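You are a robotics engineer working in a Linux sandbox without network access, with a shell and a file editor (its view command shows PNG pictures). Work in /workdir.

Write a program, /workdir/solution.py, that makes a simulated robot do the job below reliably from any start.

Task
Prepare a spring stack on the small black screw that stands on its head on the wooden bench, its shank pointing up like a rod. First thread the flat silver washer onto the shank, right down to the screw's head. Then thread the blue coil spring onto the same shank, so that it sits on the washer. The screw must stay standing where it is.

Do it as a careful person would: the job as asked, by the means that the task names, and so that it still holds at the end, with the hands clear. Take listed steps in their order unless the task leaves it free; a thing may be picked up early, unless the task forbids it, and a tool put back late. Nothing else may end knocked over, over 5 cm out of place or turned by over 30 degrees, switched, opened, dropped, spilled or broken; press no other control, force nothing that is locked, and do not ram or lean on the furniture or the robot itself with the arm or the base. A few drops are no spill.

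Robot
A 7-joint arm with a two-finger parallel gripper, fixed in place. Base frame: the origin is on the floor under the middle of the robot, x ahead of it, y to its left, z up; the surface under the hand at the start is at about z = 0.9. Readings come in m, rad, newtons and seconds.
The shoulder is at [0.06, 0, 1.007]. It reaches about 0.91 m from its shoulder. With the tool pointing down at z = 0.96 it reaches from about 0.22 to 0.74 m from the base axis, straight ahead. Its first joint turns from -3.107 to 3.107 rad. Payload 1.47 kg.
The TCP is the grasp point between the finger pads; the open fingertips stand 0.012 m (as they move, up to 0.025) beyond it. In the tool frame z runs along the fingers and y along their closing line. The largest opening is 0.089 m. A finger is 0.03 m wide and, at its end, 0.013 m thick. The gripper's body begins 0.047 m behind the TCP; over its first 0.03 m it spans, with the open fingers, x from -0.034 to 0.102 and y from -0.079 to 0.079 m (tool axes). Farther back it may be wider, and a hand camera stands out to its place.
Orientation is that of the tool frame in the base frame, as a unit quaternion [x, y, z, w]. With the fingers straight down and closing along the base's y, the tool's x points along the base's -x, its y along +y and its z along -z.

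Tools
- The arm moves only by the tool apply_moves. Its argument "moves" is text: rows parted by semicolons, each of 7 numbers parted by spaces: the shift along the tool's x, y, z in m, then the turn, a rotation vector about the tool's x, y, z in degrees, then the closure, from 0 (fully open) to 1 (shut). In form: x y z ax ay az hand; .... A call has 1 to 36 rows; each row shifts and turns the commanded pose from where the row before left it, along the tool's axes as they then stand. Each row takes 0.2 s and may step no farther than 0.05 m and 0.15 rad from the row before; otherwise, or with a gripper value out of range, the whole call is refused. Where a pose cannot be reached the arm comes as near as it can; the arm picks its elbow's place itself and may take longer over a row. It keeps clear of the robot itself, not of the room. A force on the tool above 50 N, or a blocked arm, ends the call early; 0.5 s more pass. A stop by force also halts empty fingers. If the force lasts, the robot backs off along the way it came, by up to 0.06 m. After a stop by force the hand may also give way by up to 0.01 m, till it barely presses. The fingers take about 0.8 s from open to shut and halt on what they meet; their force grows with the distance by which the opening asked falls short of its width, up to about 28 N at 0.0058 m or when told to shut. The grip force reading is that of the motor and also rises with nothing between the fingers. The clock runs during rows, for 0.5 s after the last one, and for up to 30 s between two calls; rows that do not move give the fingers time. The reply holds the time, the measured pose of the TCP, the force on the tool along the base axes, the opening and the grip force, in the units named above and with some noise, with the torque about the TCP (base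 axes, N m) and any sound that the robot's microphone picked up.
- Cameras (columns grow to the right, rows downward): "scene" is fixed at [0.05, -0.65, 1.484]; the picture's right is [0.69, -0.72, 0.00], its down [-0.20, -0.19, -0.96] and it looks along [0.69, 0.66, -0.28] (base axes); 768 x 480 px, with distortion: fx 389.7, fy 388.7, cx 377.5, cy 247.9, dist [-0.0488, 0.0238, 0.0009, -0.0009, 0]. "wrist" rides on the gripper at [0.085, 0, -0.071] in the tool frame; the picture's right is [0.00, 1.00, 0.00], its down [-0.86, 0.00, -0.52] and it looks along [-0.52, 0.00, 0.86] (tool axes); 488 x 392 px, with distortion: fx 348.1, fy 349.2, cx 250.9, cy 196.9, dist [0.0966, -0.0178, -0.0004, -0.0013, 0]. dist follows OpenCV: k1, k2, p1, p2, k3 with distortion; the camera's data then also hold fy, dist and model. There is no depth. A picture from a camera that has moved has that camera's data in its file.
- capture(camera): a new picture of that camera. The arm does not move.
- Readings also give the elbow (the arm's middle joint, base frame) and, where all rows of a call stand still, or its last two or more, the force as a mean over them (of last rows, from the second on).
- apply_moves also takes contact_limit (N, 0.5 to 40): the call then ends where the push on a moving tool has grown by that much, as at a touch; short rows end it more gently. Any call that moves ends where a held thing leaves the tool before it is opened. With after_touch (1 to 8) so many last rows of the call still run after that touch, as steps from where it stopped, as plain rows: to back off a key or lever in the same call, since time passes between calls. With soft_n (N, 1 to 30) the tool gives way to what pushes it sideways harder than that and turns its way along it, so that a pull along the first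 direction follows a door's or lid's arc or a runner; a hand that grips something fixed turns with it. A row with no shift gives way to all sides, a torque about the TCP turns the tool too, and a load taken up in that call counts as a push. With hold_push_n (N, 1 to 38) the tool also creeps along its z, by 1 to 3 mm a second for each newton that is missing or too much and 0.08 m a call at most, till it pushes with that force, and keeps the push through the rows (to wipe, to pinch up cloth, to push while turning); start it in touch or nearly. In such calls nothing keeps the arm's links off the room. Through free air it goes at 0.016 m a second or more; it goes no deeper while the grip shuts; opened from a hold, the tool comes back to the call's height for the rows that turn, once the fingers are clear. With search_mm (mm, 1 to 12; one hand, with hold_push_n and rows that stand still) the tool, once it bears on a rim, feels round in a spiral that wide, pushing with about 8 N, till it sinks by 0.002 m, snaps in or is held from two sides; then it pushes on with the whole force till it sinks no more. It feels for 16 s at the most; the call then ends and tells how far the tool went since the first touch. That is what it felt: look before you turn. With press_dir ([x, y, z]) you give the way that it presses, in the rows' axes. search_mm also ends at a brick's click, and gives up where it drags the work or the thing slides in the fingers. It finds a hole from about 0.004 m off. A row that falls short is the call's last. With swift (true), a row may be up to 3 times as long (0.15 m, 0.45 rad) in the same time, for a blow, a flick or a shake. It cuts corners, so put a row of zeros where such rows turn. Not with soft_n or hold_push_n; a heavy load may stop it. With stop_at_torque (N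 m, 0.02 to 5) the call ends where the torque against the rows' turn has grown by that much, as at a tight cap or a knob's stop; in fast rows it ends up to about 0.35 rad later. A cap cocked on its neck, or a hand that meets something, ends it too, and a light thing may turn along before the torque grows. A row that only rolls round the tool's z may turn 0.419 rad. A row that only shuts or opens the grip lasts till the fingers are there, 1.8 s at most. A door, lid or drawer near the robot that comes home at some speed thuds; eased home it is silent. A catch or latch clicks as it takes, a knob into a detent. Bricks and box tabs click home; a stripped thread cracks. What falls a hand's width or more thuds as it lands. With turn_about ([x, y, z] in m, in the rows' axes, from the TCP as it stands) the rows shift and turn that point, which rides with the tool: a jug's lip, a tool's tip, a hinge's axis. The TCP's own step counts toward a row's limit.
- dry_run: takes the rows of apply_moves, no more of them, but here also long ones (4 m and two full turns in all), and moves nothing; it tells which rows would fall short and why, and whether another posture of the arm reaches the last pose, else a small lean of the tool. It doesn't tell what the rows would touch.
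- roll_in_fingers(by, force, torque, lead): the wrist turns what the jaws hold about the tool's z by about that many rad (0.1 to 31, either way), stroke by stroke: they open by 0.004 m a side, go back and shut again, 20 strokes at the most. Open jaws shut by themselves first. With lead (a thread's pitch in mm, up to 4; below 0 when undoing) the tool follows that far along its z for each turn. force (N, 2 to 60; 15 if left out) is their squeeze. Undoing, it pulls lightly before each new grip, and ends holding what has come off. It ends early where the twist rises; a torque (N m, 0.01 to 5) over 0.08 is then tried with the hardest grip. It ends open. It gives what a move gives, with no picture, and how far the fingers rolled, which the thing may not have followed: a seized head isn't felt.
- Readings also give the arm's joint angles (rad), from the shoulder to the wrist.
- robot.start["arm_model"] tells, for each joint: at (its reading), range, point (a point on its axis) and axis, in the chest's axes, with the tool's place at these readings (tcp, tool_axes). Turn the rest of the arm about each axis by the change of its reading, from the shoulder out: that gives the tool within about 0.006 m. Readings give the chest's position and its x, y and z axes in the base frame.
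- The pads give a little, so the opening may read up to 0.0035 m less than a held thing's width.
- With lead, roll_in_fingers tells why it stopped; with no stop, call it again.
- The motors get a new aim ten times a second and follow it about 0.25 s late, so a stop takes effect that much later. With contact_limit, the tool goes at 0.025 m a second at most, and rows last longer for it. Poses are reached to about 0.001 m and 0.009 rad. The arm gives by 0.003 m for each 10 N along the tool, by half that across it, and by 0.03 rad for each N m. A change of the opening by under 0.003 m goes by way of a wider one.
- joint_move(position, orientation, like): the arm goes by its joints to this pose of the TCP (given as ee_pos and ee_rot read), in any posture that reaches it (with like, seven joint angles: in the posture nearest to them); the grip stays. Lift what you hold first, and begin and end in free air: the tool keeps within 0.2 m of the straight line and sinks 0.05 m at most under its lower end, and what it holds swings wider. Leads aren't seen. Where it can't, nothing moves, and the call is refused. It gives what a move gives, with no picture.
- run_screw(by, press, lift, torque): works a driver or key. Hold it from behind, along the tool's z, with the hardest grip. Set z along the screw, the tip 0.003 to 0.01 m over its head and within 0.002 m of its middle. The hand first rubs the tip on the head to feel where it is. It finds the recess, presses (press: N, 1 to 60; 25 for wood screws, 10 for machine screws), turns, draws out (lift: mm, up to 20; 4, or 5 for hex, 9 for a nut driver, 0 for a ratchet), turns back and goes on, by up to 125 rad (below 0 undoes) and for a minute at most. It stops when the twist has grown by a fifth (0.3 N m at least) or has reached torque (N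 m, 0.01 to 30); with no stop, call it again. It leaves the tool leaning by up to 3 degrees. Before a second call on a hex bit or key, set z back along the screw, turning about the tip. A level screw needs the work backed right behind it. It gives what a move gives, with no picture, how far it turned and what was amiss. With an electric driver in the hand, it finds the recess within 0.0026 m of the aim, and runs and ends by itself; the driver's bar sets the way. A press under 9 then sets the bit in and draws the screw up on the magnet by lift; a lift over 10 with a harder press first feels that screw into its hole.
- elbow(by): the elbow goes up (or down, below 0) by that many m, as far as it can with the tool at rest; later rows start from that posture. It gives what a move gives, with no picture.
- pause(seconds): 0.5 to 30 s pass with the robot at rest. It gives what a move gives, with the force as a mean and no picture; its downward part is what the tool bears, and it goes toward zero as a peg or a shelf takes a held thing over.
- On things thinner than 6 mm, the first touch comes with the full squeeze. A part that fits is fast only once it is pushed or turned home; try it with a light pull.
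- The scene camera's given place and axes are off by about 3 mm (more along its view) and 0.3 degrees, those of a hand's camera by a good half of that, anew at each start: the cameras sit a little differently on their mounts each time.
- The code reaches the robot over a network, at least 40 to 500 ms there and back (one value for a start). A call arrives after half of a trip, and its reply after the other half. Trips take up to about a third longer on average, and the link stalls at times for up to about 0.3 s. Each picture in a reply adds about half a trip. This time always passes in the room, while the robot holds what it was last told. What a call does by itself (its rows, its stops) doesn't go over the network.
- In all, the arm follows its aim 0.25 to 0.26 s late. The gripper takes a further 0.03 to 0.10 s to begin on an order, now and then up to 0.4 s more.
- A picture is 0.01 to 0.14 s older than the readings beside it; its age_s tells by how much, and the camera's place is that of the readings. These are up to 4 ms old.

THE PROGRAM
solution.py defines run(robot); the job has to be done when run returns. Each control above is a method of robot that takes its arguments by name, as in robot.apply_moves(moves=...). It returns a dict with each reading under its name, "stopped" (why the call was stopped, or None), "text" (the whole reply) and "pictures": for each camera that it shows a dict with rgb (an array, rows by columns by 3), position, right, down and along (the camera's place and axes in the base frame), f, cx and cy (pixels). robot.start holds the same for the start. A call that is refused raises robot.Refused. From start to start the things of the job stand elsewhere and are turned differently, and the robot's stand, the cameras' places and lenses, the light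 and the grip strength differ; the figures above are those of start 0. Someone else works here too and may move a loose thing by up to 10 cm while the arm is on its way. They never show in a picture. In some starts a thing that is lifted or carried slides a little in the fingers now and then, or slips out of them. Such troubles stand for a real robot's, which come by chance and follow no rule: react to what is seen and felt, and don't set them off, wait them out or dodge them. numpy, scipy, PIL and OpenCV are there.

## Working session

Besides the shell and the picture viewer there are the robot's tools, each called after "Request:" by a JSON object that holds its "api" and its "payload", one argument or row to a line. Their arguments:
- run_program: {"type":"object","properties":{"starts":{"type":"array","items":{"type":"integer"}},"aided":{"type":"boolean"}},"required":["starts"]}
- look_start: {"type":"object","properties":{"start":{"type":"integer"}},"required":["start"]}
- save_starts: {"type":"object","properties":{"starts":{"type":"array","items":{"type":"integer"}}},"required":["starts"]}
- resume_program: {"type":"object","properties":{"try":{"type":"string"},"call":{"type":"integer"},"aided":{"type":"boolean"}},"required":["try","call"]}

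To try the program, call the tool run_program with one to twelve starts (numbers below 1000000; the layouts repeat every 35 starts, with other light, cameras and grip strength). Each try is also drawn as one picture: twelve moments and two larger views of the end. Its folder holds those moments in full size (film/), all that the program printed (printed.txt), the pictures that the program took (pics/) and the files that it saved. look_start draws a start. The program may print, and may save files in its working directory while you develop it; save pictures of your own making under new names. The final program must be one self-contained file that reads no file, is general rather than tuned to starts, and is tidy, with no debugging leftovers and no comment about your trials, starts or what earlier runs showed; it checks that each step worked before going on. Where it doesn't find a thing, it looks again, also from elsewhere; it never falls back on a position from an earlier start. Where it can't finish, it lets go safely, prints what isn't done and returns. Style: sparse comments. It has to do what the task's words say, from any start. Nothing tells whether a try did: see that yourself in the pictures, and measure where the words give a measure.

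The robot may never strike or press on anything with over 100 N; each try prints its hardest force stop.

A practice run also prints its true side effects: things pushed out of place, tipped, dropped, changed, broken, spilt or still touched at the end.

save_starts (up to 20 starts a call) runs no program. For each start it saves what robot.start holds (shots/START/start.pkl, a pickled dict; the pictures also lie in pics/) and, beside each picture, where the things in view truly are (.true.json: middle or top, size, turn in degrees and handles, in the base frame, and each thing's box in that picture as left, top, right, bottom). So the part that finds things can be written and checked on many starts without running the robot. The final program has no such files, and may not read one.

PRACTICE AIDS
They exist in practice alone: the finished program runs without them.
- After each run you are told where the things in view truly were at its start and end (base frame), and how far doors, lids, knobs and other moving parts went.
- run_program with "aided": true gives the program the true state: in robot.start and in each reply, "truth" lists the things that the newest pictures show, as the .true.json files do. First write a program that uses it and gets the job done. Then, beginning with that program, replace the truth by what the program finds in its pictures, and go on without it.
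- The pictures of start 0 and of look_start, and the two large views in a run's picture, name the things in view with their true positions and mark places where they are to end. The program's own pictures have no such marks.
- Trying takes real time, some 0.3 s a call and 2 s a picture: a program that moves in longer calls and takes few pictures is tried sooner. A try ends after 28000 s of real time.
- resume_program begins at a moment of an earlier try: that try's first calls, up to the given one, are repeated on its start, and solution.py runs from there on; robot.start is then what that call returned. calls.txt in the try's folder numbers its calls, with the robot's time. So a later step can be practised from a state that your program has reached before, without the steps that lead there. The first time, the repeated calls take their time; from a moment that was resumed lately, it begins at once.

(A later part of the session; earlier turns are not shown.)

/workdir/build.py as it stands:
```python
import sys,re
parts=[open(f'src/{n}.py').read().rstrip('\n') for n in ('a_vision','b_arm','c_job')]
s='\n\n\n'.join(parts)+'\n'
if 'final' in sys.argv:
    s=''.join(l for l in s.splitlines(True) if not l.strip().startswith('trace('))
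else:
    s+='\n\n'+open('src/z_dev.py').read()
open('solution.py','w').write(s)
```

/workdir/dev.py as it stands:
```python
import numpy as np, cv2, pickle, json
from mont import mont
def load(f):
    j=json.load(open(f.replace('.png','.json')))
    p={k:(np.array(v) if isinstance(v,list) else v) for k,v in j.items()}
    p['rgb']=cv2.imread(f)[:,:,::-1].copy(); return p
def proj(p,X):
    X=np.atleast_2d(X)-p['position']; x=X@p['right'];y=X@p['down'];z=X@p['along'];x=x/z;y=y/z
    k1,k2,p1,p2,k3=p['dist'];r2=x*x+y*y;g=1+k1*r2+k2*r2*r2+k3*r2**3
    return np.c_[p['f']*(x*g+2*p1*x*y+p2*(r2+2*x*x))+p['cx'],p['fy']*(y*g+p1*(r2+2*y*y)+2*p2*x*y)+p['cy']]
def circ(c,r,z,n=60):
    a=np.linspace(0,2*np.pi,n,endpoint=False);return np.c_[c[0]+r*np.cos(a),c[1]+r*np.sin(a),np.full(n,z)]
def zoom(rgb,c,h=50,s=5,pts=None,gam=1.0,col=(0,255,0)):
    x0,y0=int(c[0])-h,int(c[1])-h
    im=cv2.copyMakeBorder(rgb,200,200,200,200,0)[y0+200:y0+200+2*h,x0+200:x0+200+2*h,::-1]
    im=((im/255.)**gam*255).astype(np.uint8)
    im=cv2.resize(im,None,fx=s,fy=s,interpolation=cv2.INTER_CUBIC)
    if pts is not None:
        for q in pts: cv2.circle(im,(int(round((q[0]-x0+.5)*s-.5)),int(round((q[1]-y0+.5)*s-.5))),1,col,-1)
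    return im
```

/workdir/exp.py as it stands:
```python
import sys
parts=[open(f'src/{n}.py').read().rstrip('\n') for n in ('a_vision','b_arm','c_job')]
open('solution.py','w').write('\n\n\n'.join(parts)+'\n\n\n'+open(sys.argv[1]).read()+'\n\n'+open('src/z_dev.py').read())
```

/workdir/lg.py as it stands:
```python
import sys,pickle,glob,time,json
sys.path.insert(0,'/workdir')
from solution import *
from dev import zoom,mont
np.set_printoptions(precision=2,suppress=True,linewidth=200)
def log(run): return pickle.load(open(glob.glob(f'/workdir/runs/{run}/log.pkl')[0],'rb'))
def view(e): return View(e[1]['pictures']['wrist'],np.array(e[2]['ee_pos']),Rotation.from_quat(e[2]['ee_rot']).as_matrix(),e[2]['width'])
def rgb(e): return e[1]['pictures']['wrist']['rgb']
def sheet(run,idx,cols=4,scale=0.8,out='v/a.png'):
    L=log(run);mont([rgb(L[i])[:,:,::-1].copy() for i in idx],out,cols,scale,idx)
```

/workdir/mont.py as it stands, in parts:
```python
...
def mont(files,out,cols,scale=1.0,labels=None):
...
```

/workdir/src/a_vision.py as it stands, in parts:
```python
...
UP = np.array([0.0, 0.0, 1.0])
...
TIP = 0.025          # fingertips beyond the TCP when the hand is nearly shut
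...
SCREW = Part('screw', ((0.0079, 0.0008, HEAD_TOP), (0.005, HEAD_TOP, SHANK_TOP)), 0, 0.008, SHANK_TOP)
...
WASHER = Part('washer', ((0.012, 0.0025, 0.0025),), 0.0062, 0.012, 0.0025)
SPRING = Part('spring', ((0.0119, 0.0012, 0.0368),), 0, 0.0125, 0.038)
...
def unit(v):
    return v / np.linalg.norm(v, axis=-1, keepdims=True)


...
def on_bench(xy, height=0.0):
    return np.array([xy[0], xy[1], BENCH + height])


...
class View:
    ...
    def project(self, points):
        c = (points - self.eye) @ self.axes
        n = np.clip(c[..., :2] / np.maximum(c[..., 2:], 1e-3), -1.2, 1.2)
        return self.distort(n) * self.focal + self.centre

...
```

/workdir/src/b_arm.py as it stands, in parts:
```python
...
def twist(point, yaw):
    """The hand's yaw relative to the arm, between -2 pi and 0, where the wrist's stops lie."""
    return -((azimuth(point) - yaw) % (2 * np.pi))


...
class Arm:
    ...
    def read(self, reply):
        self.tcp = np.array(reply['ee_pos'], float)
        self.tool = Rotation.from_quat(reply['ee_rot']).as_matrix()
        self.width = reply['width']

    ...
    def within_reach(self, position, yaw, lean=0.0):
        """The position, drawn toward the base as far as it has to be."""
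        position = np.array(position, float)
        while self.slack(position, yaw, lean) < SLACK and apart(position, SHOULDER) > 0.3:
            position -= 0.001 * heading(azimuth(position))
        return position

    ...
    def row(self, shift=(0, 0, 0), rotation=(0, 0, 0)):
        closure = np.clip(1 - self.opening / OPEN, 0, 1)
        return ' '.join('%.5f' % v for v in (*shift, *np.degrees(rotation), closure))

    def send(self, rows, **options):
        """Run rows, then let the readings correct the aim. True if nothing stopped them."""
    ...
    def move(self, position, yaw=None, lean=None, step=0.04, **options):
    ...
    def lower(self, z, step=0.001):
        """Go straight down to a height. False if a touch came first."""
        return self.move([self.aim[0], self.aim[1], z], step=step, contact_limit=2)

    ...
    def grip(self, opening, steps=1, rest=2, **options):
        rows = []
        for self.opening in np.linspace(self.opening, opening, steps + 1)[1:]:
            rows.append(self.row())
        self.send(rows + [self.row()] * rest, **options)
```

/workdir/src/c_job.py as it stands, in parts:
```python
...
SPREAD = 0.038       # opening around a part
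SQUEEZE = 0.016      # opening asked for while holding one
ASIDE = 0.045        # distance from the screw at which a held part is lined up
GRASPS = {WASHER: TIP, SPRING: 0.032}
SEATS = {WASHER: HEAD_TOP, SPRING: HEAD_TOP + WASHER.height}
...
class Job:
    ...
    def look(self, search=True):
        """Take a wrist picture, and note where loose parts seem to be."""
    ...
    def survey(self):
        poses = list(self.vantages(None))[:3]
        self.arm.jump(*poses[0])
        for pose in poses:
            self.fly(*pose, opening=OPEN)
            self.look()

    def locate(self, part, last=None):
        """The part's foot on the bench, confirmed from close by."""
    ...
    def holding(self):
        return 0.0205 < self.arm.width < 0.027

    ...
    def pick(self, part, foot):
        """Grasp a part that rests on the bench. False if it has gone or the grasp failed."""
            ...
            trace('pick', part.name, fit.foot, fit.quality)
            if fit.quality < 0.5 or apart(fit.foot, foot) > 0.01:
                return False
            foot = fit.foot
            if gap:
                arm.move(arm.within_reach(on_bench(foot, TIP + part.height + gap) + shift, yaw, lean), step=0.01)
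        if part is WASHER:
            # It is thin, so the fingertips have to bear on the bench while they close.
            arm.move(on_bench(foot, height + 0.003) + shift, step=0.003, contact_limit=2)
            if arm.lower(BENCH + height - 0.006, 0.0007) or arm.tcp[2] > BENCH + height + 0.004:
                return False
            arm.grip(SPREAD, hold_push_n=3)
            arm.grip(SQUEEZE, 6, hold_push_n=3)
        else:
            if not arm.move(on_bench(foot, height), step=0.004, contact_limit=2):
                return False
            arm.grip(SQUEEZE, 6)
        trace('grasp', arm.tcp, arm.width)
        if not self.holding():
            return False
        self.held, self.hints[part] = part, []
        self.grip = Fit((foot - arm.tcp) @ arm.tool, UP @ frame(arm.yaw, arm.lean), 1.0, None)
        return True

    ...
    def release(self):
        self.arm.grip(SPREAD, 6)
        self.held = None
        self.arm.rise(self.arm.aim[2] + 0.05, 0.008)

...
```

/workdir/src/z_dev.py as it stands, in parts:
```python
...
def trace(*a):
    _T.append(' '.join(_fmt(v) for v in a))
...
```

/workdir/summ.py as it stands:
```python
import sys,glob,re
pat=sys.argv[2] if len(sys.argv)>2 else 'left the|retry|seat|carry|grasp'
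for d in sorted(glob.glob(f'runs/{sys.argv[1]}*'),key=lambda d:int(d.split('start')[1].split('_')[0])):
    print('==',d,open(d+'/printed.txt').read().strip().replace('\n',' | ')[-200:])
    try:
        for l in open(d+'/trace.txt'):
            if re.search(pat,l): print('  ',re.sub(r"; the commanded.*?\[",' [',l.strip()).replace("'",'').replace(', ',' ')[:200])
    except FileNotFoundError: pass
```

```bash
cd /workdir && python summ.py 010 '^R '
```

```text
== runs/010_start0 t 544.2 retries 0
   R 8 0.0208 [924.8 925.3 23.8 23.8 23.8] 12.2 7.9  ok
   R 8 0.0160 [924.9 925.3 23.5 16.0 16.0] 27.1 8.4  FAIL
   R 8 0.0000 [924.9 925.3 23.2 23.2 23.2] 27.1 7.9  ok
   R 16 0.0208 [924.7 925.1 24.1 23.7 23.7] 12.1 17.2  ok
   R 16 0.0160 [924.7 925.2 24.1 24.1 24.1] 26.7 15.5  ok
   R 16 0.0000 [924.9 925.2 23.3 12.9 0.1] 27.1 16.1  FAIL
   R 8 0.0208 [924.7 925.1 22.9 22.9 22.9] 10.2 6.3  ok
   R 8 0.0160 [924.8 925.5 23.7 15.9 15.9] 26.6 8.1  FAIL
   R 8 0.0000 [924.8 925.3 23.7 23.7 23.7] 25.1 7.8  ok
   R 16 0.0208 [924.8 925.3 23.9 23.9 23.9] 12.9 17.5  ok
   R 16 0.0160 [924.7 925.2 24.0 24.0 24.0] 27.3 16.8  ok
   R 16 0.0000 [924.9 925.4 24.0 24.0 0.0] 27.1 15.0  FAIL
   R 8 0.0208 [924.9 925.2 23.0 23.0 23.0] 10.1 7.1  ok
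   R 8 0.0160 [924.8 925.4 23.8 23.8 23.8] 26.6 8.5  ok
   R 8 0.0000 [924.8 925.1 24.2 24.2 24.2] 27.3 7.0  ok
   R 16 0.0208 [924.8 925.3 23.8 23.8 23.8] 12.5 17.5  ok
   R 16 0.0160 [925.0 925.1 23.7 16.1 16.1] 26.5 14.4  FAIL
   R 16 0.0000 [924.9 925.3 23.2 23.2 23.2] 26.5 16.4  ok
   R 8 0.0208 [925.1 925.3 23.5 23.5 23.5] 12.3 7.1  ok
   R 8 0.0160 [924.9 925.5 24.0 24.0 24.0] 26.1 8.4  ok
   R 8 0.0000 [924.7 925.5 23.8 0.0 0.0] 24.9 8.3  FAIL
   R 16 0.0208 [924.8 925.2 23.9 23.9 23.9] 10.3 17.1  ok
   R 16 0.0160 [924.7 925.2 23.3 23.3 23.3] 27.4 14.6  ok
   R 16 0.0000 [924.9 925.2 23.6 23.6 23.6] 27.6 15.5  ok
== runs/010_start5 t 584.6 retries 0
   R 8 0.0208 [924.9 925.3 23.5 23.5 23.5] 7.8 9.3  ok
   R 8 0.0160 [924.9 925.1 24.1 24.1 24.1] 20.2 7.8  ok
   R 8 0.0000 [924.8 925.2 23.9 23.9 23.9] 20.2 7.1  ok
   R 16 0.0208 [924.7 925.1 23.5 23.5 23.5] 7.4 17.0  ok
   R 16 0.0160 [924.8 925.3 23.0 23.0 23.0] 20.6 14.3  ok
   R 16 0.0000 [924.7 925.1 23.7 23.7 23.7] 20.4 15.1  ok
   R 8 0.0208 [924.7 925.1 24.2 24.2 24.2] 8.1 7.6 early ok
   R 8 0.0160 [924.7 927.6 16.0 16.0 16.0] 0.6 1.8 early FAIL
   R 8 0.0000 [924.9 925.3 23.4 23.4 23.4] 20.5 8.1  ok
   R 16 0.0208 [924.8 925.1 23.8 23.8 23.8] 8.9 16.0  ok
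   R 16 0.0160 [924.9 925.3 24.3 24.3 24.3] 19.3 14.8  ok
   R 16 0.0000 [924.7 925.1 24.3 24.3 24.3] 20.3 15.7  ok
   R 8 0.0208 [924.7 925.1 23.7 23.3 23.3] 8.6 9.6  ok
   R 8 0.0160 [924.8 925.2 23.4 23.4 23.4] 19.7 8.2  ok
   R 8 0.0000 [924.9 925.3 24.2 24.2 24.2] 20.8 9.5  ok
   R 16 0.0208 [924.7 925.1 24.1 24.1 24.1] 8.8 15.9 early ok
   R 16 0.0160 [924.8 925.4 23.5 23.5 23.5] 20.7 15.5  ok
   R 16 0.0000 [925.0 925.1 23.3 23.3 23.3] 20.2 15.3  ok
   R 8 0.0208 [924.8 925.2 23.8 23.8 23.8] 8.3 8.6  ok
   R 8 0.0160 [924.7 925.3 23.6 23.6 23.6] 20.1 9.2  ok
   R 8 0.0000 [924.9 925.3 23.6 23.6 23.6] 19.9 8.8  ok
   R 16 0.0208 [924.8 925.1 23.3 23.3 23.3] 7.8 15.0  ok
   R 16 0.0160 [924.8 925.2 23.6 23.6 23.6] 20.1 16.2  ok
   R 16 0.0000 [924.7 925.0 23.7 23.7 23.7] 20.2 15.8  ok
== runs/010_start7 t 467.5 retries 0
   R 8 0.0208 [924.8 925.2 23.4 23.4 23.4] 7.5 7.5  ok
   R 8 0.0160 [924.9 927.6 15.7 15.7 15.7] 0.0 1.7 early FAIL
   R 8 0.0000 [924.7 925.1 24.0 0.0 0.0] 24.9 9.1  FAIL
   R 16 0.0208 [924.7 925.1 24.1 24.1 24.1] 11.4 14.3  ok
   R 16 0.0160 [924.8 925.2 23.5 23.5 16.0] 25.4 16.7 early FAIL
   R 16 0.0000 [924.7 925.2 23.4 23.4 23.4] 25.2 15.8  ok
   R 8 0.0208 [924.6 925.2 23.5 23.5 23.5] 9.7 6.8  ok
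   R 8 0.0160 [924.6 925.1 23.9 23.9 23.9] 25.5 8.8  ok
   R 8 0.0000 [924.9 926.8 0.0 0.0 0.0] 19.8 7.8  FAIL
   R 16 0.0208 [925.1 925.2 23.3 23.3 23.3] 9.5 16.2  ok
   R 16 0.0160 [924.8 925.1 23.1 23.1 23.1] 25.2 14.9 early ok
   R 16 0.0000 [924.9 925.0 23.6 23.6 23.6] 25.9 16.0  ok
   R 8 0.0208 [925.0 925.4 24.0 24.0 24.0] 12.1 8.5  ok
   R 8 0.0160 [924.7 925.3 23.8 23.8 13.2] 24.4 7.9  ok
   R 8 0.0000 [924.6 925.1 23.4 23.4 23.4] 25.1 8.3  ok
   R 16 0.0208 [924.9 925.1 23.0 23.0 23.0] 8.8 16.9 early ok
   R 16 0.0160 [924.7 925.3 23.7 23.7 16.0] 24.9 16.4  FAIL
   R 16 0.0000 [925.0 925.2 22.8 22.8 22.8] 25.1 15.9 early ok
   R 8 0.0208 [925.0 925.1 23.1 23.1 23.1] 8.4 8.0  ok
   R 8 0.0160 [924.7 926.9 16.5 16.5 16.5] 0.1 8.1 early FAIL
   R 8 0.0000 [927.3 927.1 0.0 0.0 0.0] 20.0 8.0  FAIL
```

```bash
cd /workdir && for s in 2 4 10; do echo == $s; awk '/^grasp/{f=1} f' runs/008_start$s/trace.txt | grep -v -E "^stance|^pick|^carry" | sed -E "s/stopped in row.*pos[a-z ]* \[/[/; s/stopped in row[^[]*//; s/'//g; s/, / /g" | head -52 | cut -c1-190; done
```

```text
== 2
grasp [564.2 343.8 925.2] 0.0238
  pic 7 call 24 t 39.9000 [530.7 256.7 962.3] (washer [0.532 0.255 0.939] 0) (cap sc [0.555 0.217 0.915] 0) (die sp [0.627 0.298 0.919] 0)
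held [-1.3 0.7 26.9] [0.1 0.7 25.2] 0.0306 0.7819
screw [554.0 217.7 900.0] 1.0000
  pic 8 call 26 t 41.9000 [554.9 217.8 960.4] (washer [0.556 0.217 0.936] 0) (cap sc [0.555 0.217 0.915] 0) (die sp [0.627 0.298 0.919] 0)
held [-3.3 0.7 28.5] [-0.4 0.7 25.2] 0.0676 0.6702
screw [553.8 218.4 900.0] 1.0000
off [-0.0 -0.1 32.5]
  STOP call 28 [555.5 218.8 954.7] [0.1 -0.2 0.9] 0.0238
seat [0.9 0.4 29.5]
  pic 9 call 30 t 46.4000 [554.4 219.6 962.9] (washer [0.555 0.218 0.939] 0) (cap sc [0.555 0.217 0.915] 0) (die sp [0.627 0.298 0.919] 0)
held [-1.1 0.6 27.0] [0.5 0.6 25.2] 0.0391 0.7979
screw [554.1 218.1 900.0] 1.0000
off [0.2 -0.9 33.4]
  STOP call 32 [554.0 218.4 935.3] [0.6 1.0 0.9] 0.0238
seat [-0.3 -0.4 10.1]
  pic 10 call 35 t 59.5000 [554.0 218.1 985.0] (washer [0.555 0.217 0.911] 0) (cap sc [0.555 0.217 0.915] 0) (die sp [0.627 0.298 0.919] 0)
seated washer [-0.5 -0.3 9.5] 0.5442
  pic 11 call 39 t 63.3000 [628.7 298.7 1041.1] (washer [0.555 0.217 0.911] 0) (cap sc [0.555 0.217 0.915] 0) (die sp [0.627 0.298 0.919] 0)
  pic 12 call 42 t 68.1000 [625.4 298.2 993.1] (washer [0.555 0.217 0.911] 0) (cap sc [0.555 0.217 0.915] 0) (die sp [0.627 0.298 0.919] 0)
  pic 13 call 44 t 69.8000 [625.3 298.2 972.2] (washer [0.555 0.217 0.911] 0) (cap sc [0.555 0.217 0.915] 0) (die sp [0.627 0.298 0.919] 0)
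grasp [625.4 298.2 932.0] 0.0241
  pic 14 call 50 t 79.4000 [578.4 255.3 969.0] (washer [0.555 0.217 0.911] 0) (cap sc [0.555 0.217 0.915] 0) (die sp [0.587 0.267 0.944] 1)
held [-12.7 0.8 39.9] [-5.7 0.8 32.0] 0.1274 0.9150
screw [554.4 217.6 900.0] 0.7627
  pic 15 call 52 t 81.8000 [552.1 211.6 970.6] (washer [0.553 0.213 0.913] 17) (cap sc [0.552 0.213 0.916] 17) (die sp [0.56 0.224 0.945] 1)
held [-13.2 1.3 40.3] [-5.9 1.3 32.0] 0.1079 0.9000
screw [554.4 217.6 900.0] 0.0000
off [-0.0 0.1 33.2]
  STOP call 54 [552.6 212.6 956.1] [-0.1 -0.5 0.4] 0.0241
seat [0.4 0.5 24.1]
  pic 16 call 56 t 88.2000 [551.9 212.3 971.2] (washer [0.55 0.209 0.911] 0) (cap sc [0.55 0.21 0.915] 0) (die sp [0.56 0.224 0.946] 1)
held [-12.5 1.0 39.7] [-5.6 1.0 32.0] 0.1247 0.9050
screw [549.3 210.7 900.0] 0.7561
off [0.1 0.3 31.7]
  STOP call 58 [547.0 205.9 956.0] [0.1 0.8 0.3] 0.0241
seat [0.2 0.5 24.0]
  pic 17 call 60 t 95.0000 [547.5 206.3 968.9] (washer [0.546 0.202 0.911] 0) (cap sc [0.546 0.203 0.915] 0) (die sp [0.556 0.218 0.944] 1)
held [-12.1 0.8 39.3] [-5.6 0.8 32.0] 0.1217 0.8750
screw [545.3 203.0 900.0] 0.5610
off [-0.1 -1.3 32.6]
  STOP call 62 [546.8 205.4 955.7] [-0.7 -0.8 0.2] 0.0241
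seat [0.0 -0.4 23.7]
  pic 18 call 64 t 101.3000 [546.4 205.8 969.4] (washer [0.546 0.201 0.911] 0) (cap sc [0.546 0.203 0.915] 0) (die sp [0.555 0.218 0.944] 1)
held [-11.7 0.5 38.7] [-5.8 0.5 32.0] 0.1391 0.8750
screw [547.6 205.2 900.0] 0.6129
off [-0.5 0.4 33.0]
  STOP call 66 [544.1 200.2 955.9] [1.0 -0.7 0.6] 0.0241
seat [-0.9 0.1 23.9]
== 4
grasp [515.2 292.6 925.0] 0.0232
  pic 7 call 23 t 37.6000 [495.7 255.6 962.0] (washer [0.496 0.256 0.938] 0) (cap sc [0.472 0.219 0.915] 0) (die sp [0.468 0.041 0.919] 0)
held [-2.8 0.1 28.3] [0.1 0.1 25.0] 0.0372 0.8108
screw [471.5 218.0 900.0] 0.9655
  pic 8 call 25 t 39.5000 [470.9 218.7 962.0] (washer [0.472 0.22 0.939] 0) (cap sc [0.472 0.219 0.915] 0) (die sp [0.468 0.041 0.919] 0)
held [-2.2 -0.1 27.2] [-0.2 -0.1 25.0] 0.0189 0.7568
screw [471.3 217.7 900.0] 0.9459
off [0.5 -0.0 32.6]
  STOP call 27 [471.9 217.2 935.2] [0.1 -0.9 0.6] 0.0232
seat [0.7 -0.4 10.2]
  pic 9 call 30 t 52.3000 [470.5 217.6 985.0] (washer [0.472 0.218 0.911] 0) (cap sc [0.472 0.218 0.915] 0) (die sp [0.468 0.041 0.919] 0)
seated washer [0.7 -0.6 9.5] 0.5646
  pic 10 call 35 t 65.5000 [466.6 39.7 1039.4] (washer [0.472 0.218 0.911] 0) (cap sc [0.472 0.218 0.915] 0) (die sp [0.468 0.041 0.919] 0)
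  pic 11 call 38 t 68.4000 [468.3 40.5 992.1] (washer [0.472 0.218 0.911] 0) (cap sc [0.472 0.218 0.915] 0) (die sp [0.468 0.041 0.919] 0)
  pic 12 call 40 t 69.9000 [468.3 40.9 972.6] (washer [0.472 0.218 0.911] 0) (cap sc [0.472 0.218 0.915] 0) (die sp [0.468 0.041 0.919] 0)
grasp [468.2 39.6 932.1] 0.0249
  pic 13 call 46 t 82.2000 [444.7 179.8 969.7] (washer [0.472 0.218 0.911] 0) (cap sc [0.472 0.218 0.915] 0) (die sp [0.445 0.181 0.956] 0)
held [-4.0 1.3 35.3] [-1.3 1.3 32.1] 0.0992 0.5100
screw [472.8 217.1 900.0] 0.6034
  pic 14 call 48 t 86.4000 [473.4 219.3 969.9] (washer [0.472 0.218 0.911] 0) (cap sc [0.472 0.218 0.915] 0) (die sp [0.474 0.22 0.956] 0)
held [-9.7 1.8 35.2] [-7.0 1.7 32.1] 0.2812 0.4400
screw [476.8 222.4 900.0] 0.5490
off [0.3 0.4 32.7]
  STOP call 50 [475.4 224.3 961.5] [0.4 -0.4 -1.1] 0.0249
seat [0.1 0.4 29.4]
  pic 15 call 52 t 93.7000 [475.1 223.8 970.1] (washer [0.472 0.218 0.911] 0) (cap sc [0.472 0.218 0.915] 0) (die sp [0.476 0.225 0.957] 0)
held [-10.0 1.5 35.9] [-6.7 1.4 32.1] 0.2659 0.5000
screw [478.7 225.6 900.0] 0.3111
off [0.2 -0.5 32.9]
  STOP call 54 [475.8 223.2 961.8] [-0.1 0.9 -0.5] 0.0249
seat [0.5 -0.2 29.7]
  pic 16 call 56 t 100.3000 [475.2 222.8 968.5] (washer [0.472 0.218 0.911] 0) (cap sc [0.472 0.218 0.915] 0) (die sp [0.476 0.224 0.955] 0)
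held [-22.9 2.0 34.6] [-20.3 2.0 32.1] 0.5782 0.4775
screw [474.1 218.2 900.0] 0.3390
off [0.0 -0.4 32.3]
  STOP call 58 [483.0 235.7 943.5] [1.3 -0.5 0.4] 0.0249
seat [0.3 0.7 11.4]
retry spring
  pic 17 call 64 t 124.3000 [482.6 235.4 1118.5] (washer [0.473 0.218 0.911] 0) (cap sc [0.472 0.218 0.915] 0) (die sp [0.498 0.261 0.912] 90)
  pic 18 call 66 t 130.0000 [482.3 236.1 1118.9] (washer [0.473 0.218 0.911] 0) (cap sc [0.472 0.218 0.915] 0) (die sp [0.498 0.261 0.912] 90)
  pic 19 call 68 t 135.9000 [523.4 70.2 1219.3] (washer [0.473 0.218 0.911] 0) (cap sc [0.472 0.218 0.915] 0) (die sp [0.498 0.261 0.912] 90)
  pic 20 call 70 t 138.4000 [446.7 264.8 1218.3] (washer [0.473 0.218 0.911] 0) (cap sc [0.472 0.218 0.915] 0) (die sp [0.498 0.261 0.912] 90)
  pic 21 call 72 t 140.5000 [376.3 96.9 1219.5] (washer [0.473 0.218 0.911] 0) (cap sc [0.472 0.218 0.915] 0) (die sp [0.498 0.261 0.912] 90)
  pic 22 call 74 t 144.1000 [313.9 394.9 1220.9] (washer [0.473 0.218 0.911] 0) (cap sc [0.472 0.218 0.915] 0) (die sp [0.498 0.261 0.912] 90)
  pic 23 call 76 t 149.2000 [509.6 -137.8 1219.4] (washer [0.473 0.218 0.911] 0) (cap sc [0.472 0.218 0.915] 0) (die sp [0.498 0.261 0.912] 90)
  pic 24 call 78 t 154.2000 [585.6 -52.9 1220.5] (washer [0.473 0.218 0.911] 0) (cap sc [0.472 0.218 0.915] 0) (die sp [0.498 0.261 0.912] 90)
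  pic 25 call 80 t 157.1000 [556.8 181.6 1220.2] (washer [0.473 0.218 0.911] 0) (cap sc [0.472 0.218 0.915] 0) (die sp [0.498 0.261 0.912] 90)
  pic 26 call 82 t 159.8000 [427.0 378.6 1219.4] (washer [0.473 0.218 0.911] 0) (cap sc [0.472 0.218 0.915] 0) (die sp [0.498 0.261 0.912] 90)
  pic 27 call 84 t 163.8000 [221.2 254.1 1220.0] (washer [0.473 0.218 0.911] 0) (cap sc [0.472 0.218 0.915] 0) (die sp [0.498 0.261 0.912] 90)
  pic 28 call 86 t 167.1000 [360.5 1.0 1219.9] (washer [0.473 0.218 0.911] 0) (cap sc [0.472 0.218 0.915] 0) (die sp [0.498 0.261 0.912] 90)
== 10
grasp [467.6 437.9 925.2] 0.0235
  pic 7 call 24 t 47.6000 [451.9 315.1 962.6] (washer [0.454 0.315 0.939] 0) (cap sc [0.497 0.315 0.915] 0) (die sp [0.577 -0.069 0.919] 0)
held [-0.1 -0.1 24.2] [-1.1 -0.1 25.2] 0.0205 0.8333
screw [496.2 314.7 900.0] 0.9391
  pic 8 call 26 t 49.4000 [497.1 314.2 962.4] (washer [0.499 0.314 0.939] 0) (cap sc [0.497 0.315 0.915] 0) (die sp [0.577 -0.069 0.919] 0)
held [-0.3 -0.0 24.4] [-1.0 -0.0 25.2] 0.0267 0.7604
screw [495.0 314.8 900.0] 1.0000
off [-0.4 0.3 33.1]
  STOP call 28 [496.1 314.4 935.3] [0.2 0.4 0.9] 0.0235
seat [-0.0 -0.4 10.1]
  pic 9 call 31 t 62.1000 [495.6 315.1 985.0] (washer [0.498 0.314 0.911] 0) (cap sc [0.497 0.315 0.915] 0) (die sp [0.577 -0.069 0.919] 0)
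seated washer [1.2 -0.4 9.5] 0.5608
  pic 10 call 35 t 67.7000 [575.7 -72.5 1040.4] (washer [0.498 0.314 0.911] 0) (cap sc [0.497 0.315 0.915] 0) (die sp [0.577 -0.069 0.919] 0)
  pic 11 call 38 t 71.3000 [577.3 -69.6 993.4] (washer [0.498 0.314 0.911] 0) (cap sc [0.497 0.315 0.915] 0) (die sp [0.577 -0.069 0.919] 0)
  pic 12 call 40 t 72.9000 [577.1 -69.7 973.6] (washer [0.498 0.314 0.911] 0) (cap sc [0.497 0.315 0.915] 0) (die sp [0.577 -0.069 0.919] 0)
grasp [577.1 -69.5 932.6] 0.0242
  pic 13 call 47 t 91.4000 [496.8 269.6 968.8] (washer [0.498 0.314 0.911] 0) (cap sc [0.497 0.315 0.915] 0) (die sp [0.497 0.269 0.955] 0)
held [0.0 -1.7 28.0] [-3.9 -1.7 32.6] 0.0378 0.3800
screw [495.7 313.6 900.0] 0.7797
  pic 14 call 49 t 95.4000 [495.7 314.0 968.9] (washer [0.498 0.314 0.911] 0) (cap sc [0.497 0.315 0.915] 0) (die sp [0.496 0.314 0.955] 0)
held [-15.5 -0.6 36.8] [-11.6 -0.6 32.6] 0.1495 0.4800
screw [495.3 313.8 900.0] 0.5909
off [0.5 0.7 32.4]
  STOP call 51 [496.6 325.3 962.3] [-0.1 0.7 0.6] 0.0242
seat [0.6 -0.1 29.7]
  pic 15 call 53 t 102.4000 [495.9 325.9 969.7] (washer [0.498 0.314 0.911] 0) (cap sc [0.497 0.315 0.915] 0) (die sp [0.496 0.326 0.956] 0)
held [-15.9 -0.5 36.9] [-11.9 -0.5 32.6] 0.1563 0.4750
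screw [496.7 323.3 900.0] 0.3200
off [0.0 0.3 32.0]
  STOP call 55 [496.8 325.6 962.1] [-0.2 0.7 0.8] 0.0242
seat [0.8 0.2 29.4]
  pic 16 call 57 t 108.8000 [496.3 325.4 969.9] (washer [0.498 0.314 0.911] 0) (cap sc [0.497 0.315 0.915] 0) (die sp [0.496 0.325 0.956] 1)
held [-25.3 -0.5 30.2] [-27.8 -0.5 32.6] 0.5910 0.4866
screw [495.5 314.5 900.0] 0.0000
off [0.1 0.8 32.7]
seat [0.7 0.7 7.7]
retry spring
  pic 17 call 65 t 131.7000 [495.9 341.0 1120.3] (washer [0.498 0.314 0.911] 0) (cap sc [0.497 0.315 0.915] 0) (die sp [0.496 0.342 0.919] 0)
  pic 18 call 68 t 142.1000 [494.9 338.8 1039.8] (washer [0.498 0.314 0.911] 0) (cap sc [0.497 0.315 0.915] 0) (die sp [0.496 0.342 0.919] 0)
  pic 19 call 71 t 145.6000 [496.4 340.3 993.4] (washer [0.498 0.314 0.911] 0) (cap sc [0.497 0.315 0.915] 0) (die sp [0.496 0.342 0.919] 0)
  pic 20 call 73 t 147.3000 [496.2 340.9 973.1] (washer [0.498 0.314 0.911] 0) (cap sc [0.497 0.315 0.915] 0) (die sp [0.496 0.342 0.919] 0)
grasp [495.7 341.4 932.2] 0.0247
  pic 21 call 80 t 160.9000 [453.9 329.0 969.5] (washer [0.498 0.314 0.911] 0) (cap sc [0.497 0.315 0.915] 0) (die sp [0.453 0.329 0.956] 0)
held [-3.2 0.4 30.3] [-4.8 0.4 32.2] 0.1970 0.3250
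screw [496.8 314.8 900.0] 0.8276
  pic 22 call 82 t 165.7000 [497.3 314.5 970.1] (washer [0.498 0.314 0.911] 0) (cap sc [0.497 0.315 0.915] 0) (die sp [0.497 0.315 0.956] 0)
held [0.6 0.5 29.3] [-1.9 0.5 32.2] -0.0364 0.2950
screw [506.6 310.9 900.0] 0.4048
off [0.3 0.2 32.5]
  STOP call 84 [497.4 314.9 944.7] [-0.7 -0.1 0.2] 0.0247
seat [0.5 0.5 12.5]
  pic 23 call 87 t 180.7000 [497.4 314.1 994.0] (washer [0.498 0.314 0.911] 0) (cap sc [0.497 0.315 0.915] 0) (die sp [0.497 0.315 0.931] 0)
```

```bash
cd /workdir && python build.py && python - <<'E'
from lg import *
ims=[]
for run,idx in (('008_start2',[14,15]),('008_start4',[13,14]),('008_start10',[13,14,21,22]),('008_start5',[-2]),('008_start8',[-2])):
    L=log(run)
    for i in idx:
        v=view(L[i]);c=v.project(v.tcp+v.tool@[0,0,0.016])
        ims.append(zoom(rgb(L[i]),c,85,1.8,gam=0.6))
        t=np.clip((v.tint+0.2)/1.8,0,1)*255
        ims.append(zoom(np.dstack([t]*3).astype(np.uint8),c,85,1.8))
mont(ims,'v/a.png',6)
E
```

```text
(no output)
```

View /workdir/v/a.png

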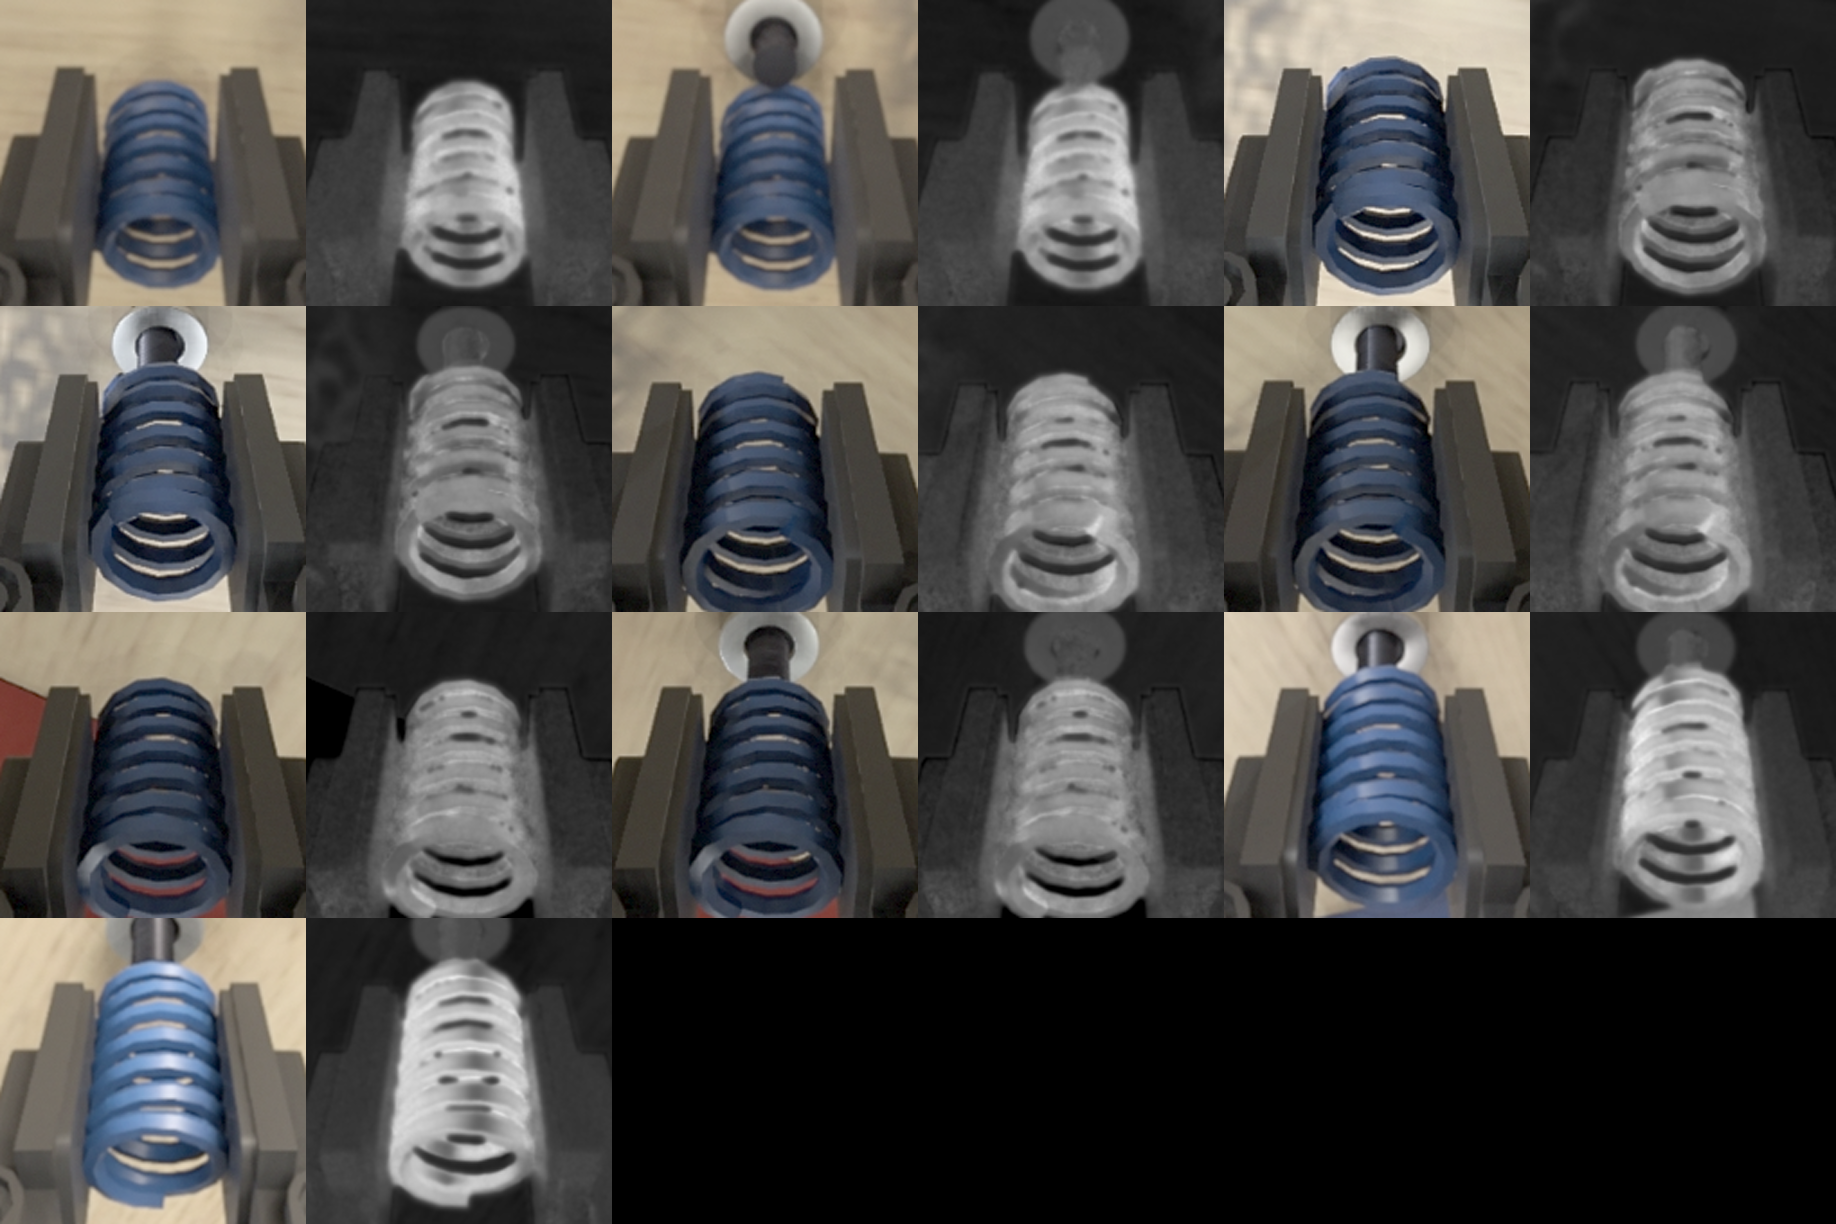

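```bash
cd /workdir && python - <<'E'
s=open('src/c_job.py').read()
s=s.replace("SQUEEZE = 0.016      # opening asked for while holding one\n","")
s=s.replace("GRASPS = {WASHER: TIP, SPRING: 0.032}","GRASPS = {WASHER: TIP, SPRING: 0.034}\nSQUEEZES = {WASHER: 0.021, SPRING: 0.017}      # a hard squeeze pops the washer out of the fingertips")
s=s.replace("""            arm.grip(SPREAD, hold_push_n=3)
            arm.grip(SQUEEZE, 6, hold_push_n=3)
""","""            arm.grip(arm.opening, rest=4, hold_push_n=14)
            for _ in range(3):
                if arm.grip(SQUEEZES[part], 5, hold_push_n=14):
                    break
""")
s=s.replace("            arm.move(on_bench(foot, height + 0.003) + shift, step=0.003, contact_limit=2)","            arm.opening = 0.034\n            arm.move(on_bench(foot, height + 0.003) + shift, step=0.003, contact_limit=2)")
s=s.replace("arm.grip(SQUEEZE, 6)","arm.grip(SQUEEZES[part], 6)")
s=s.replace("return 0.0205 < self.arm.width < 0.027","return 0.0215 < self.arm.width < 0.027 and self.arm.squeeze > 2.5")
open('src/c_job.py','w').write(s)
s=open('src/b_arm.py').read()
s=s.replace("self.width = reply['width']","self.width, self.squeeze = reply['width'], reply['grasp_force']")
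s=s.replace("        self.send(rows + [self.row()] * rest, **options)","        return self.send(rows + [self.row()] * rest, **options)")
open('src/b_arm.py','w').write(s)
E
cat > src/x2.py <<'E'
def run(robot):
    job=Job(robot);arm=job.arm
    job.survey();job.screw=job.locate(SCREW)
    last=None
    for rep in range(3):
        try: last=foot=job.locate(SPRING,last)
        except Unfinished: return
        if not job.pick(SPRING,foot):
            job.release();job.hints[SPRING]=[];continue
        def shot(tag):
            v=job.look(False);t=[t for t in robot.log[-1][1]['truth'] if t['name']=='die spring']
            if t: trace('S',tag,len(robot.log)-1,(np.array(t[0]['centre'])-arm.tcp)@arm.tool,t[0]['tilt'],t[0]['yaw'],arm.width)
        shot('ref');p=arm.aim.copy();yaw=arm.yaw;d=unit((job.screw-foot))*0.05
        tw=twist(p,yaw);y2=yaw+(0.7 if tw<-3 else -0.7)
        ok=True
        for q,y in ((p+0.012*UP,yaw),(p+0.07*UP,yaw),(p+0.07*UP+d,y2),(p+0.07*UP,yaw),(p+.02*UP,yaw)):
            ok=arm.move(arm.within_reach(q,y,arm.lean),y,step=0.016);shot('m')
            if not ok: break
        if ok: arm.lower(p[2]-.01,.003)
        job.release()
E
python exp.py src/x2.py
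```

```text
(no output)
```

Request:
{"api": "run_program", "payload": {
  "starts": [2,4,10,11,12,13,15,18,19,21],
  "aided": true
}}

```text
start 2: the program ran to its end; ended at 151 s after 89 calls; force stops 0; side effects: none; picture: runs/011_start2/film.png
truly, at the start (base frame, m): washer middle [0.566, 0.342, 0.901], turned 83.0 degrees; cap screw middle [0.555, 0.217, 0.915], turned 157.0 degrees; die spring middle [0.627, 0.298, 0.919], turned -29.0 degrees; red shop rag middle [0.354, 0.382, 0.903]
truly, at the end (base frame, m): washer middle [0.566, 0.342, 0.901], turned 83.0 degrees; cap screw middle [0.555, 0.217, 0.915], turned 157.0 degrees; die spring middle [0.632, 0.303, 0.919], turned -36.0 degrees; o-ring middle [0.762, 0.253, 0.902], turned -135.0 degrees; blue ink pad middle [0.735, 0.509, 0.906], turned -45.0 degrees; left finishing bench drawer middle [0.612, 0.158, 0.778], slid to 0.0 (shut 0.0, open 0.415); felt oil dauber middle [0.898, 0.347, 0.943], turned -135.0 degrees; red shop rag middle [0.354, 0.382, 0.903]; route card middle [0.58, 0.637, 0.901], turned -41.0 degrees
truly, parts that move: left finishing bench drawer slides from 0 (shut) to 415 (open) mm: 0 at the start, 0 to 0 on the way, 0 at the end
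t 150.9 retries 0

start 4: the program ran to its end; ended at 113 s after 84 calls; force stops 0; side effects: none; picture: runs/011_start4/film.png
truly, at the start (base frame, m): washer middle [0.515, 0.294, 0.901], turned 83.0 degrees; cap screw middle [0.472, 0.219, 0.915], turned -94.0 degrees; die spring middle [0.468, 0.041, 0.919], turned 179.0 degrees
truly, at the end (base frame, m): washer middle [0.515, 0.294, 0.901], turned 83.0 degrees; cap screw middle [0.472, 0.219, 0.915], turned -94.0 degrees; die spring middle [0.47, 0.04, 0.919], turned -177.0 degrees; blue parts bin middle [0.667, 0.031, 0.93], turned -45.0 degrees; left finishing bench drawer middle [0.541, 0.158, 0.778], slid to 0.0 (shut 0.0, open 0.415); red shop rag middle [0.283, 0.382, 0.903]
truly, parts that move: left finishing bench drawer slides from 0 (shut) to 415 (open) mm: 0 at the start, 0 to 0 on the way, 0 at the end
t 112.8 retries 0

start 10: the program ran to its end; ended at 124 s after 71 calls; force stops 0; side effects: none; picture: runs/011_start10/film.png
truly, at the start (base frame, m): washer middle [0.469, 0.438, 0.901], turned -37.0 degrees; cap screw middle [0.497, 0.315, 0.915], turned -27.0 degrees; die spring middle [0.577, -0.069, 0.919], turned -137.0 degrees; blue parts bin middle [0.697, 0.061, 0.93], turned -45.0 degrees
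truly, at the end (base frame, m): washer middle [0.469, 0.438, 0.901], turned -37.0 degrees; cap screw middle [0.497, 0.315, 0.915], turned -27.0 degrees; die spring middle [0.52, -0.063, 0.919], turned -126.0 degrees; blue parts bin middle [0.697, 0.061, 0.93], turned -45.0 degrees; left finishing bench drawer middle [0.541, 0.158, 0.778], slid to 0.0 (shut 0.0, open 0.415); green parts bin middle [0.824, -0.066, 0.93], turned -45.0 degrees; paint brush middle [0.923, 0.075, 0.908], turned -42.0 degrees
truly, parts that move: left finishing bench drawer slides from 0 (shut) to 415 (open) mm: 0 at the start, 0 to 0 on the way, 0 at the end
t 124.4 retries 0

start 11: the program ran to its end; ended at 101 s after 49 calls; force stops 0; side effects: spring tipped; picture: runs/011_start11/film.png
truly, at the start (base frame, m): washer middle [0.593, 0.277, 0.901], turned -17.0 degrees; cap screw middle [0.629, 0.06, 0.915], turned 84.0 degrees; die spring middle [0.52, 0.05, 0.919], turned 82.0 degrees; red shop rag middle [0.318, 0.346, 0.903]
truly, at the end (base frame, m): washer middle [0.593, 0.277, 0.901], turned -17.0 degrees; cap screw middle [0.629, 0.06, 0.915], turned 84.0 degrees; die spring middle [0.443, 0.025, 0.912], turned 89.0 degrees; blue parts bin middle [0.624, -0.083, 0.93], turned -45.0 degrees; cracked rusty washer middle [0.616, -0.11, 0.905], turned 35.0 degrees; cracked rusty washer middle [0.635, -0.051, 0.905], turned -95.0 degrees; o-ring middle [0.646, 0.137, 0.902], turned -135.0 degrees
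truly, parts that move: left finishing bench drawer slides from 0 (shut) to 415 (open) mm: 0 at the start, 0 to 0 on the way, 0 at the end
t 100.1 retries 0

start 12: the program ran to its end; ended at 111 s after 58 calls; force stops 0; side effects: spring tipped; picture: runs/011_start12/film.png
truly, at the start (base frame, m): washer middle [0.647, 0.199, 0.901], turned 59.0 degrees; cap screw middle [0.645, 0.118, 0.915], turned 110.0 degrees; die spring middle [0.727, 0.181, 0.919], turned -15.0 degrees
truly, at the end (base frame, m): washer middle [0.647, 0.199, 0.901], turned 59.0 degrees; cap screw middle [0.645, 0.118, 0.915], turned 110.0 degrees; die spring middle [0.762, 0.18, 0.912], turned -89.0 degrees; o-ring middle [0.793, 0.213, 0.902], turned -135.0 degrees; cracked rusty washer middle [0.782, 0.026, 0.905], turned -95.0 degrees; blue parts bin middle [0.771, -0.006, 0.93], turned -45.0 degrees; felt oil dauber middle [0.898, 0.276, 0.943], turned -135.0 degrees; inspection stamp middle [0.82, 0.354, 0.934], turned -45.0 degrees; cracked rusty washer middle [0.763, -0.033, 0.905], turned 35.0 degrees; felt oil pad middle [0.976, 0.198, 0.91], turned -135.0 degrees; blue ink pad middle [0.735, 0.439, 0.906], turned -45.0 degrees; left finishing bench drawer middle [0.612, 0.088, 0.778], slid to 0.0 (shut 0.0, open 0.415); paint brush middle [0.998, 0.008, 0.908], turned -42.0 degrees; green parts bin middle [0.899, -0.133, 0.93], turned -45.0 degrees; steel cup middle [1.117, 0.085, 0.943], turned -135.0 degrees; red shop rag middle [0.354, 0.311, 0.903]
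truly, parts that move: left finishing bench drawer slides from 0 (shut) to 415 (open) mm: 0 at the start, 0 to 0 on the way, 0 at the end
t 110.5 retries 0

start 13: the program ran to its end; ended at 134 s after 85 calls; force stops 0; side effects: none; picture: runs/011_start13/film.png
truly, at the start (base frame, m): washer middle [0.559, 0.473, 0.901], turned 146.0 degrees; cap screw middle [0.648, 0.273, 0.915], turned 130.0 degrees; die spring middle [0.588, 0.344, 0.919], turned 84.0 degrees; cracked rusty washer middle [0.718, 0.063, 0.905], turned 35.0 degrees; blue parts bin middle [0.726, 0.09, 0.93], turned -45.0 degrees
truly, at the end (base frame, m): washer middle [0.559, 0.473, 0.901], turned 146.0 degrees; cap screw middle [0.648, 0.273, 0.915], turned 130.0 degrees; die spring middle [0.588, 0.344, 0.919], turned 84.0 degrees; inspection stamp middle [0.785, 0.46, 0.934], turned -45.0 degrees; blue ink pad middle [0.7, 0.545, 0.906], turned -45.0 degrees; felt oil dauber middle [0.863, 0.382, 0.943], turned -135.0 degrees; red shop rag middle [0.318, 0.417, 0.903]; blue parts bin middle [0.726, 0.09, 0.93], turned -45.0 degrees; cracked rusty washer middle [0.718, 0.063, 0.905], turned 35.0 degrees; route card middle [0.544, 0.672, 0.901], turned -41.0 degrees; felt oil pad middle [0.94, 0.304, 0.91], turned -135.0 degrees
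t 133.7 retries 0

start 15: the program ran to its end; ended at 91 s after 51 calls; force stops 0; side effects: spring tipped; picture: runs/011_start15/film.png
truly, at the start (base frame, m): washer middle [0.504, 0.381, 0.901], turned -46.0 degrees; cap screw middle [0.555, 0.25, 0.915], turned 65.0 degrees; die spring middle [0.36, 0.162, 0.919], turned 117.0 degrees
truly, at the end (base frame, m): washer middle [0.504, 0.381, 0.901], turned -46.0 degrees; cap screw middle [0.555, 0.25, 0.915], turned 65.0 degrees; die spring middle [0.414, 0.075, 0.912], turned 30.0 degrees; red shop rag middle [0.318, 0.346, 0.903]; blue parts bin middle [0.699, -0.008, 0.93], turned -45.0 degrees; o-ring middle [0.721, 0.212, 0.902], turned -135.0 degrees
truly, parts that move: left finishing bench drawer slides from 0 (shut) to 415 (open) mm: 0 at the start, 0 to 0 on the way, 0 at the end
t 91.4 retries 0

start 18: the program ran to its end; ended at 124 s after 89 calls; force stops 0; side effects: none; picture: runs/011_start18/film.png
truly, at the start (base frame, m): washer middle [0.629, 0.296, 0.901], turned 136.0 degrees; cap screw middle [0.593, 0.13, 0.915], turned -130.0 degrees; die spring middle [0.689, 0.147, 0.919], turned -38.0 degrees; blue parts bin middle [0.634, -0.002, 0.93], turned -45.0 degrees; cracked rusty washer middle [0.626, -0.029, 0.905], turned 35.0 degrees
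truly, at the end (base frame, m): washer middle [0.629, 0.296, 0.901], turned 136.0 degrees; cap screw middle [0.593, 0.13, 0.915], turned -130.0 degrees; die spring middle [0.693, 0.145, 0.919], turned -37.0 degrees; o-ring middle [0.655, 0.217, 0.902], turned -135.0 degrees; blue parts bin middle [0.634, -0.002, 0.93], turned -45.0 degrees; felt oil dauber middle [0.792, 0.311, 0.943], turned -135.0 degrees; cracked rusty washer middle [0.626, -0.029, 0.905], turned 35.0 degrees; felt oil pad middle [0.87, 0.234, 0.91], turned -135.0 degrees; paint brush middle [0.861, 0.012, 0.908], turned -42.0 degrees; inspection stamp middle [0.714, 0.389, 0.934], turned -45.0 degrees; green parts bin middle [0.762, -0.129, 0.93], turned -45.0 degrees; steel cup middle [1.011, 0.12, 0.943], turned -135.0 degrees; blue ink pad middle [0.629, 0.474, 0.906], turned -45.0 degrees
t 124.4 retries 0

start 19: the program ran to its end; ended at 91 s after 59 calls; force stops 0; side effects: none; picture: runs/011_start19/film.png
truly, at the start (base frame, m): washer middle [0.636, 0.302, 0.901], turned -13.0 degrees; cap screw middle [0.594, 0.078, 0.915], turned 35.0 degrees; die spring middle [0.538, 0.093, 0.919], turned 144.0 degrees; red shop rag middle [0.283, 0.311, 0.903]
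truly, at the end (base frame, m): cap screw middle [0.594, 0.078, 0.915], turned 35.0 degrees; die spring middle [0.529, 0.153, 0.919], turned 153.0 degrees; o-ring middle [0.699, 0.19, 0.902], turned -135.0 degrees; left finishing bench drawer middle [0.541, 0.088, 0.778], slid to 0.0 (shut 0.0, open 0.415); cracked rusty washer middle [0.688, 0.002, 0.905], turned -95.0 degrees; blue parts bin middle [0.677, -0.03, 0.93], turned -45.0 degrees; cracked rusty washer middle [0.669, -0.057, 0.905], turned 35.0 degrees; inspection stamp middle [0.749, 0.354, 0.934], turned -45.0 degrees; red shop rag middle [0.283, 0.311, 0.903]; blue ink pad middle [0.665, 0.439, 0.906], turned -45.0 degrees; felt oil dauber middle [0.827, 0.276, 0.943], turned -135.0 degrees; felt oil pad middle [0.905, 0.198, 0.91], turned -135.0 degrees; green parts bin middle [0.805, -0.157, 0.93], turned -45.0 degrees; route card middle [0.509, 0.566, 0.901], turned -41.0 degrees; paint brush middle [0.904, -0.015, 0.908], turned -42.0 degrees
truly, parts that move: left finishing bench drawer slides from 0 (shut) to 415 (open) mm: 0 at the start, 0 to 0 on the way, 0 at the end
t 90.5 retries 0

start 21: the program ran to its end; ended at 146 s after 85 calls; force stops 0; side effects: none; picture: runs/011_start21/film.png
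truly, at the start (base frame, m): washer middle [0.629, 0.242, 0.901], turned 168.0 degrees; cap screw middle [0.585, 0.113, 0.915], turned -55.0 degrees; die spring middle [0.554, 0.214, 0.919], turned 116.0 degrees; red shop rag middle [0.354, 0.382, 0.903]
truly, at the end (base frame, m): washer middle [0.629, 0.242, 0.901], turned 168.0 degrees; cap screw middle [0.585, 0.113, 0.915], turned -55.0 degrees; die spring middle [0.551, 0.214, 0.919], turned 119.0 degrees; o-ring middle [0.702, 0.193, 0.902], turned -135.0 degrees; left finishing bench drawer middle [0.612, 0.158, 0.778], slid to 0.0 (shut 0.0, open 0.415); cracked rusty washer middle [0.692, 0.006, 0.905], turned -95.0 degrees; red shop rag middle [0.354, 0.382, 0.903]; blue parts bin middle [0.681, -0.026, 0.93], turned -45.0 degrees; inspection stamp middle [0.82, 0.424, 0.934], turned -45.0 degrees; felt oil dauber middle [0.898, 0.347, 0.943], turned -135.0 degrees; route card middle [0.58, 0.637, 0.901], turned -41.0 degrees; felt oil pad middle [0.976, 0.269, 0.91], turned -135.0 degrees; paint brush middle [0.907, -0.012, 0.908], turned -42.0 degrees
truly, parts that move: left finishing bench drawer slides from 0 (shut) to 415 (open) mm: 0 at the start, 0 to 0 on the way, 0 at the end
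t 145.7 retries 0
```

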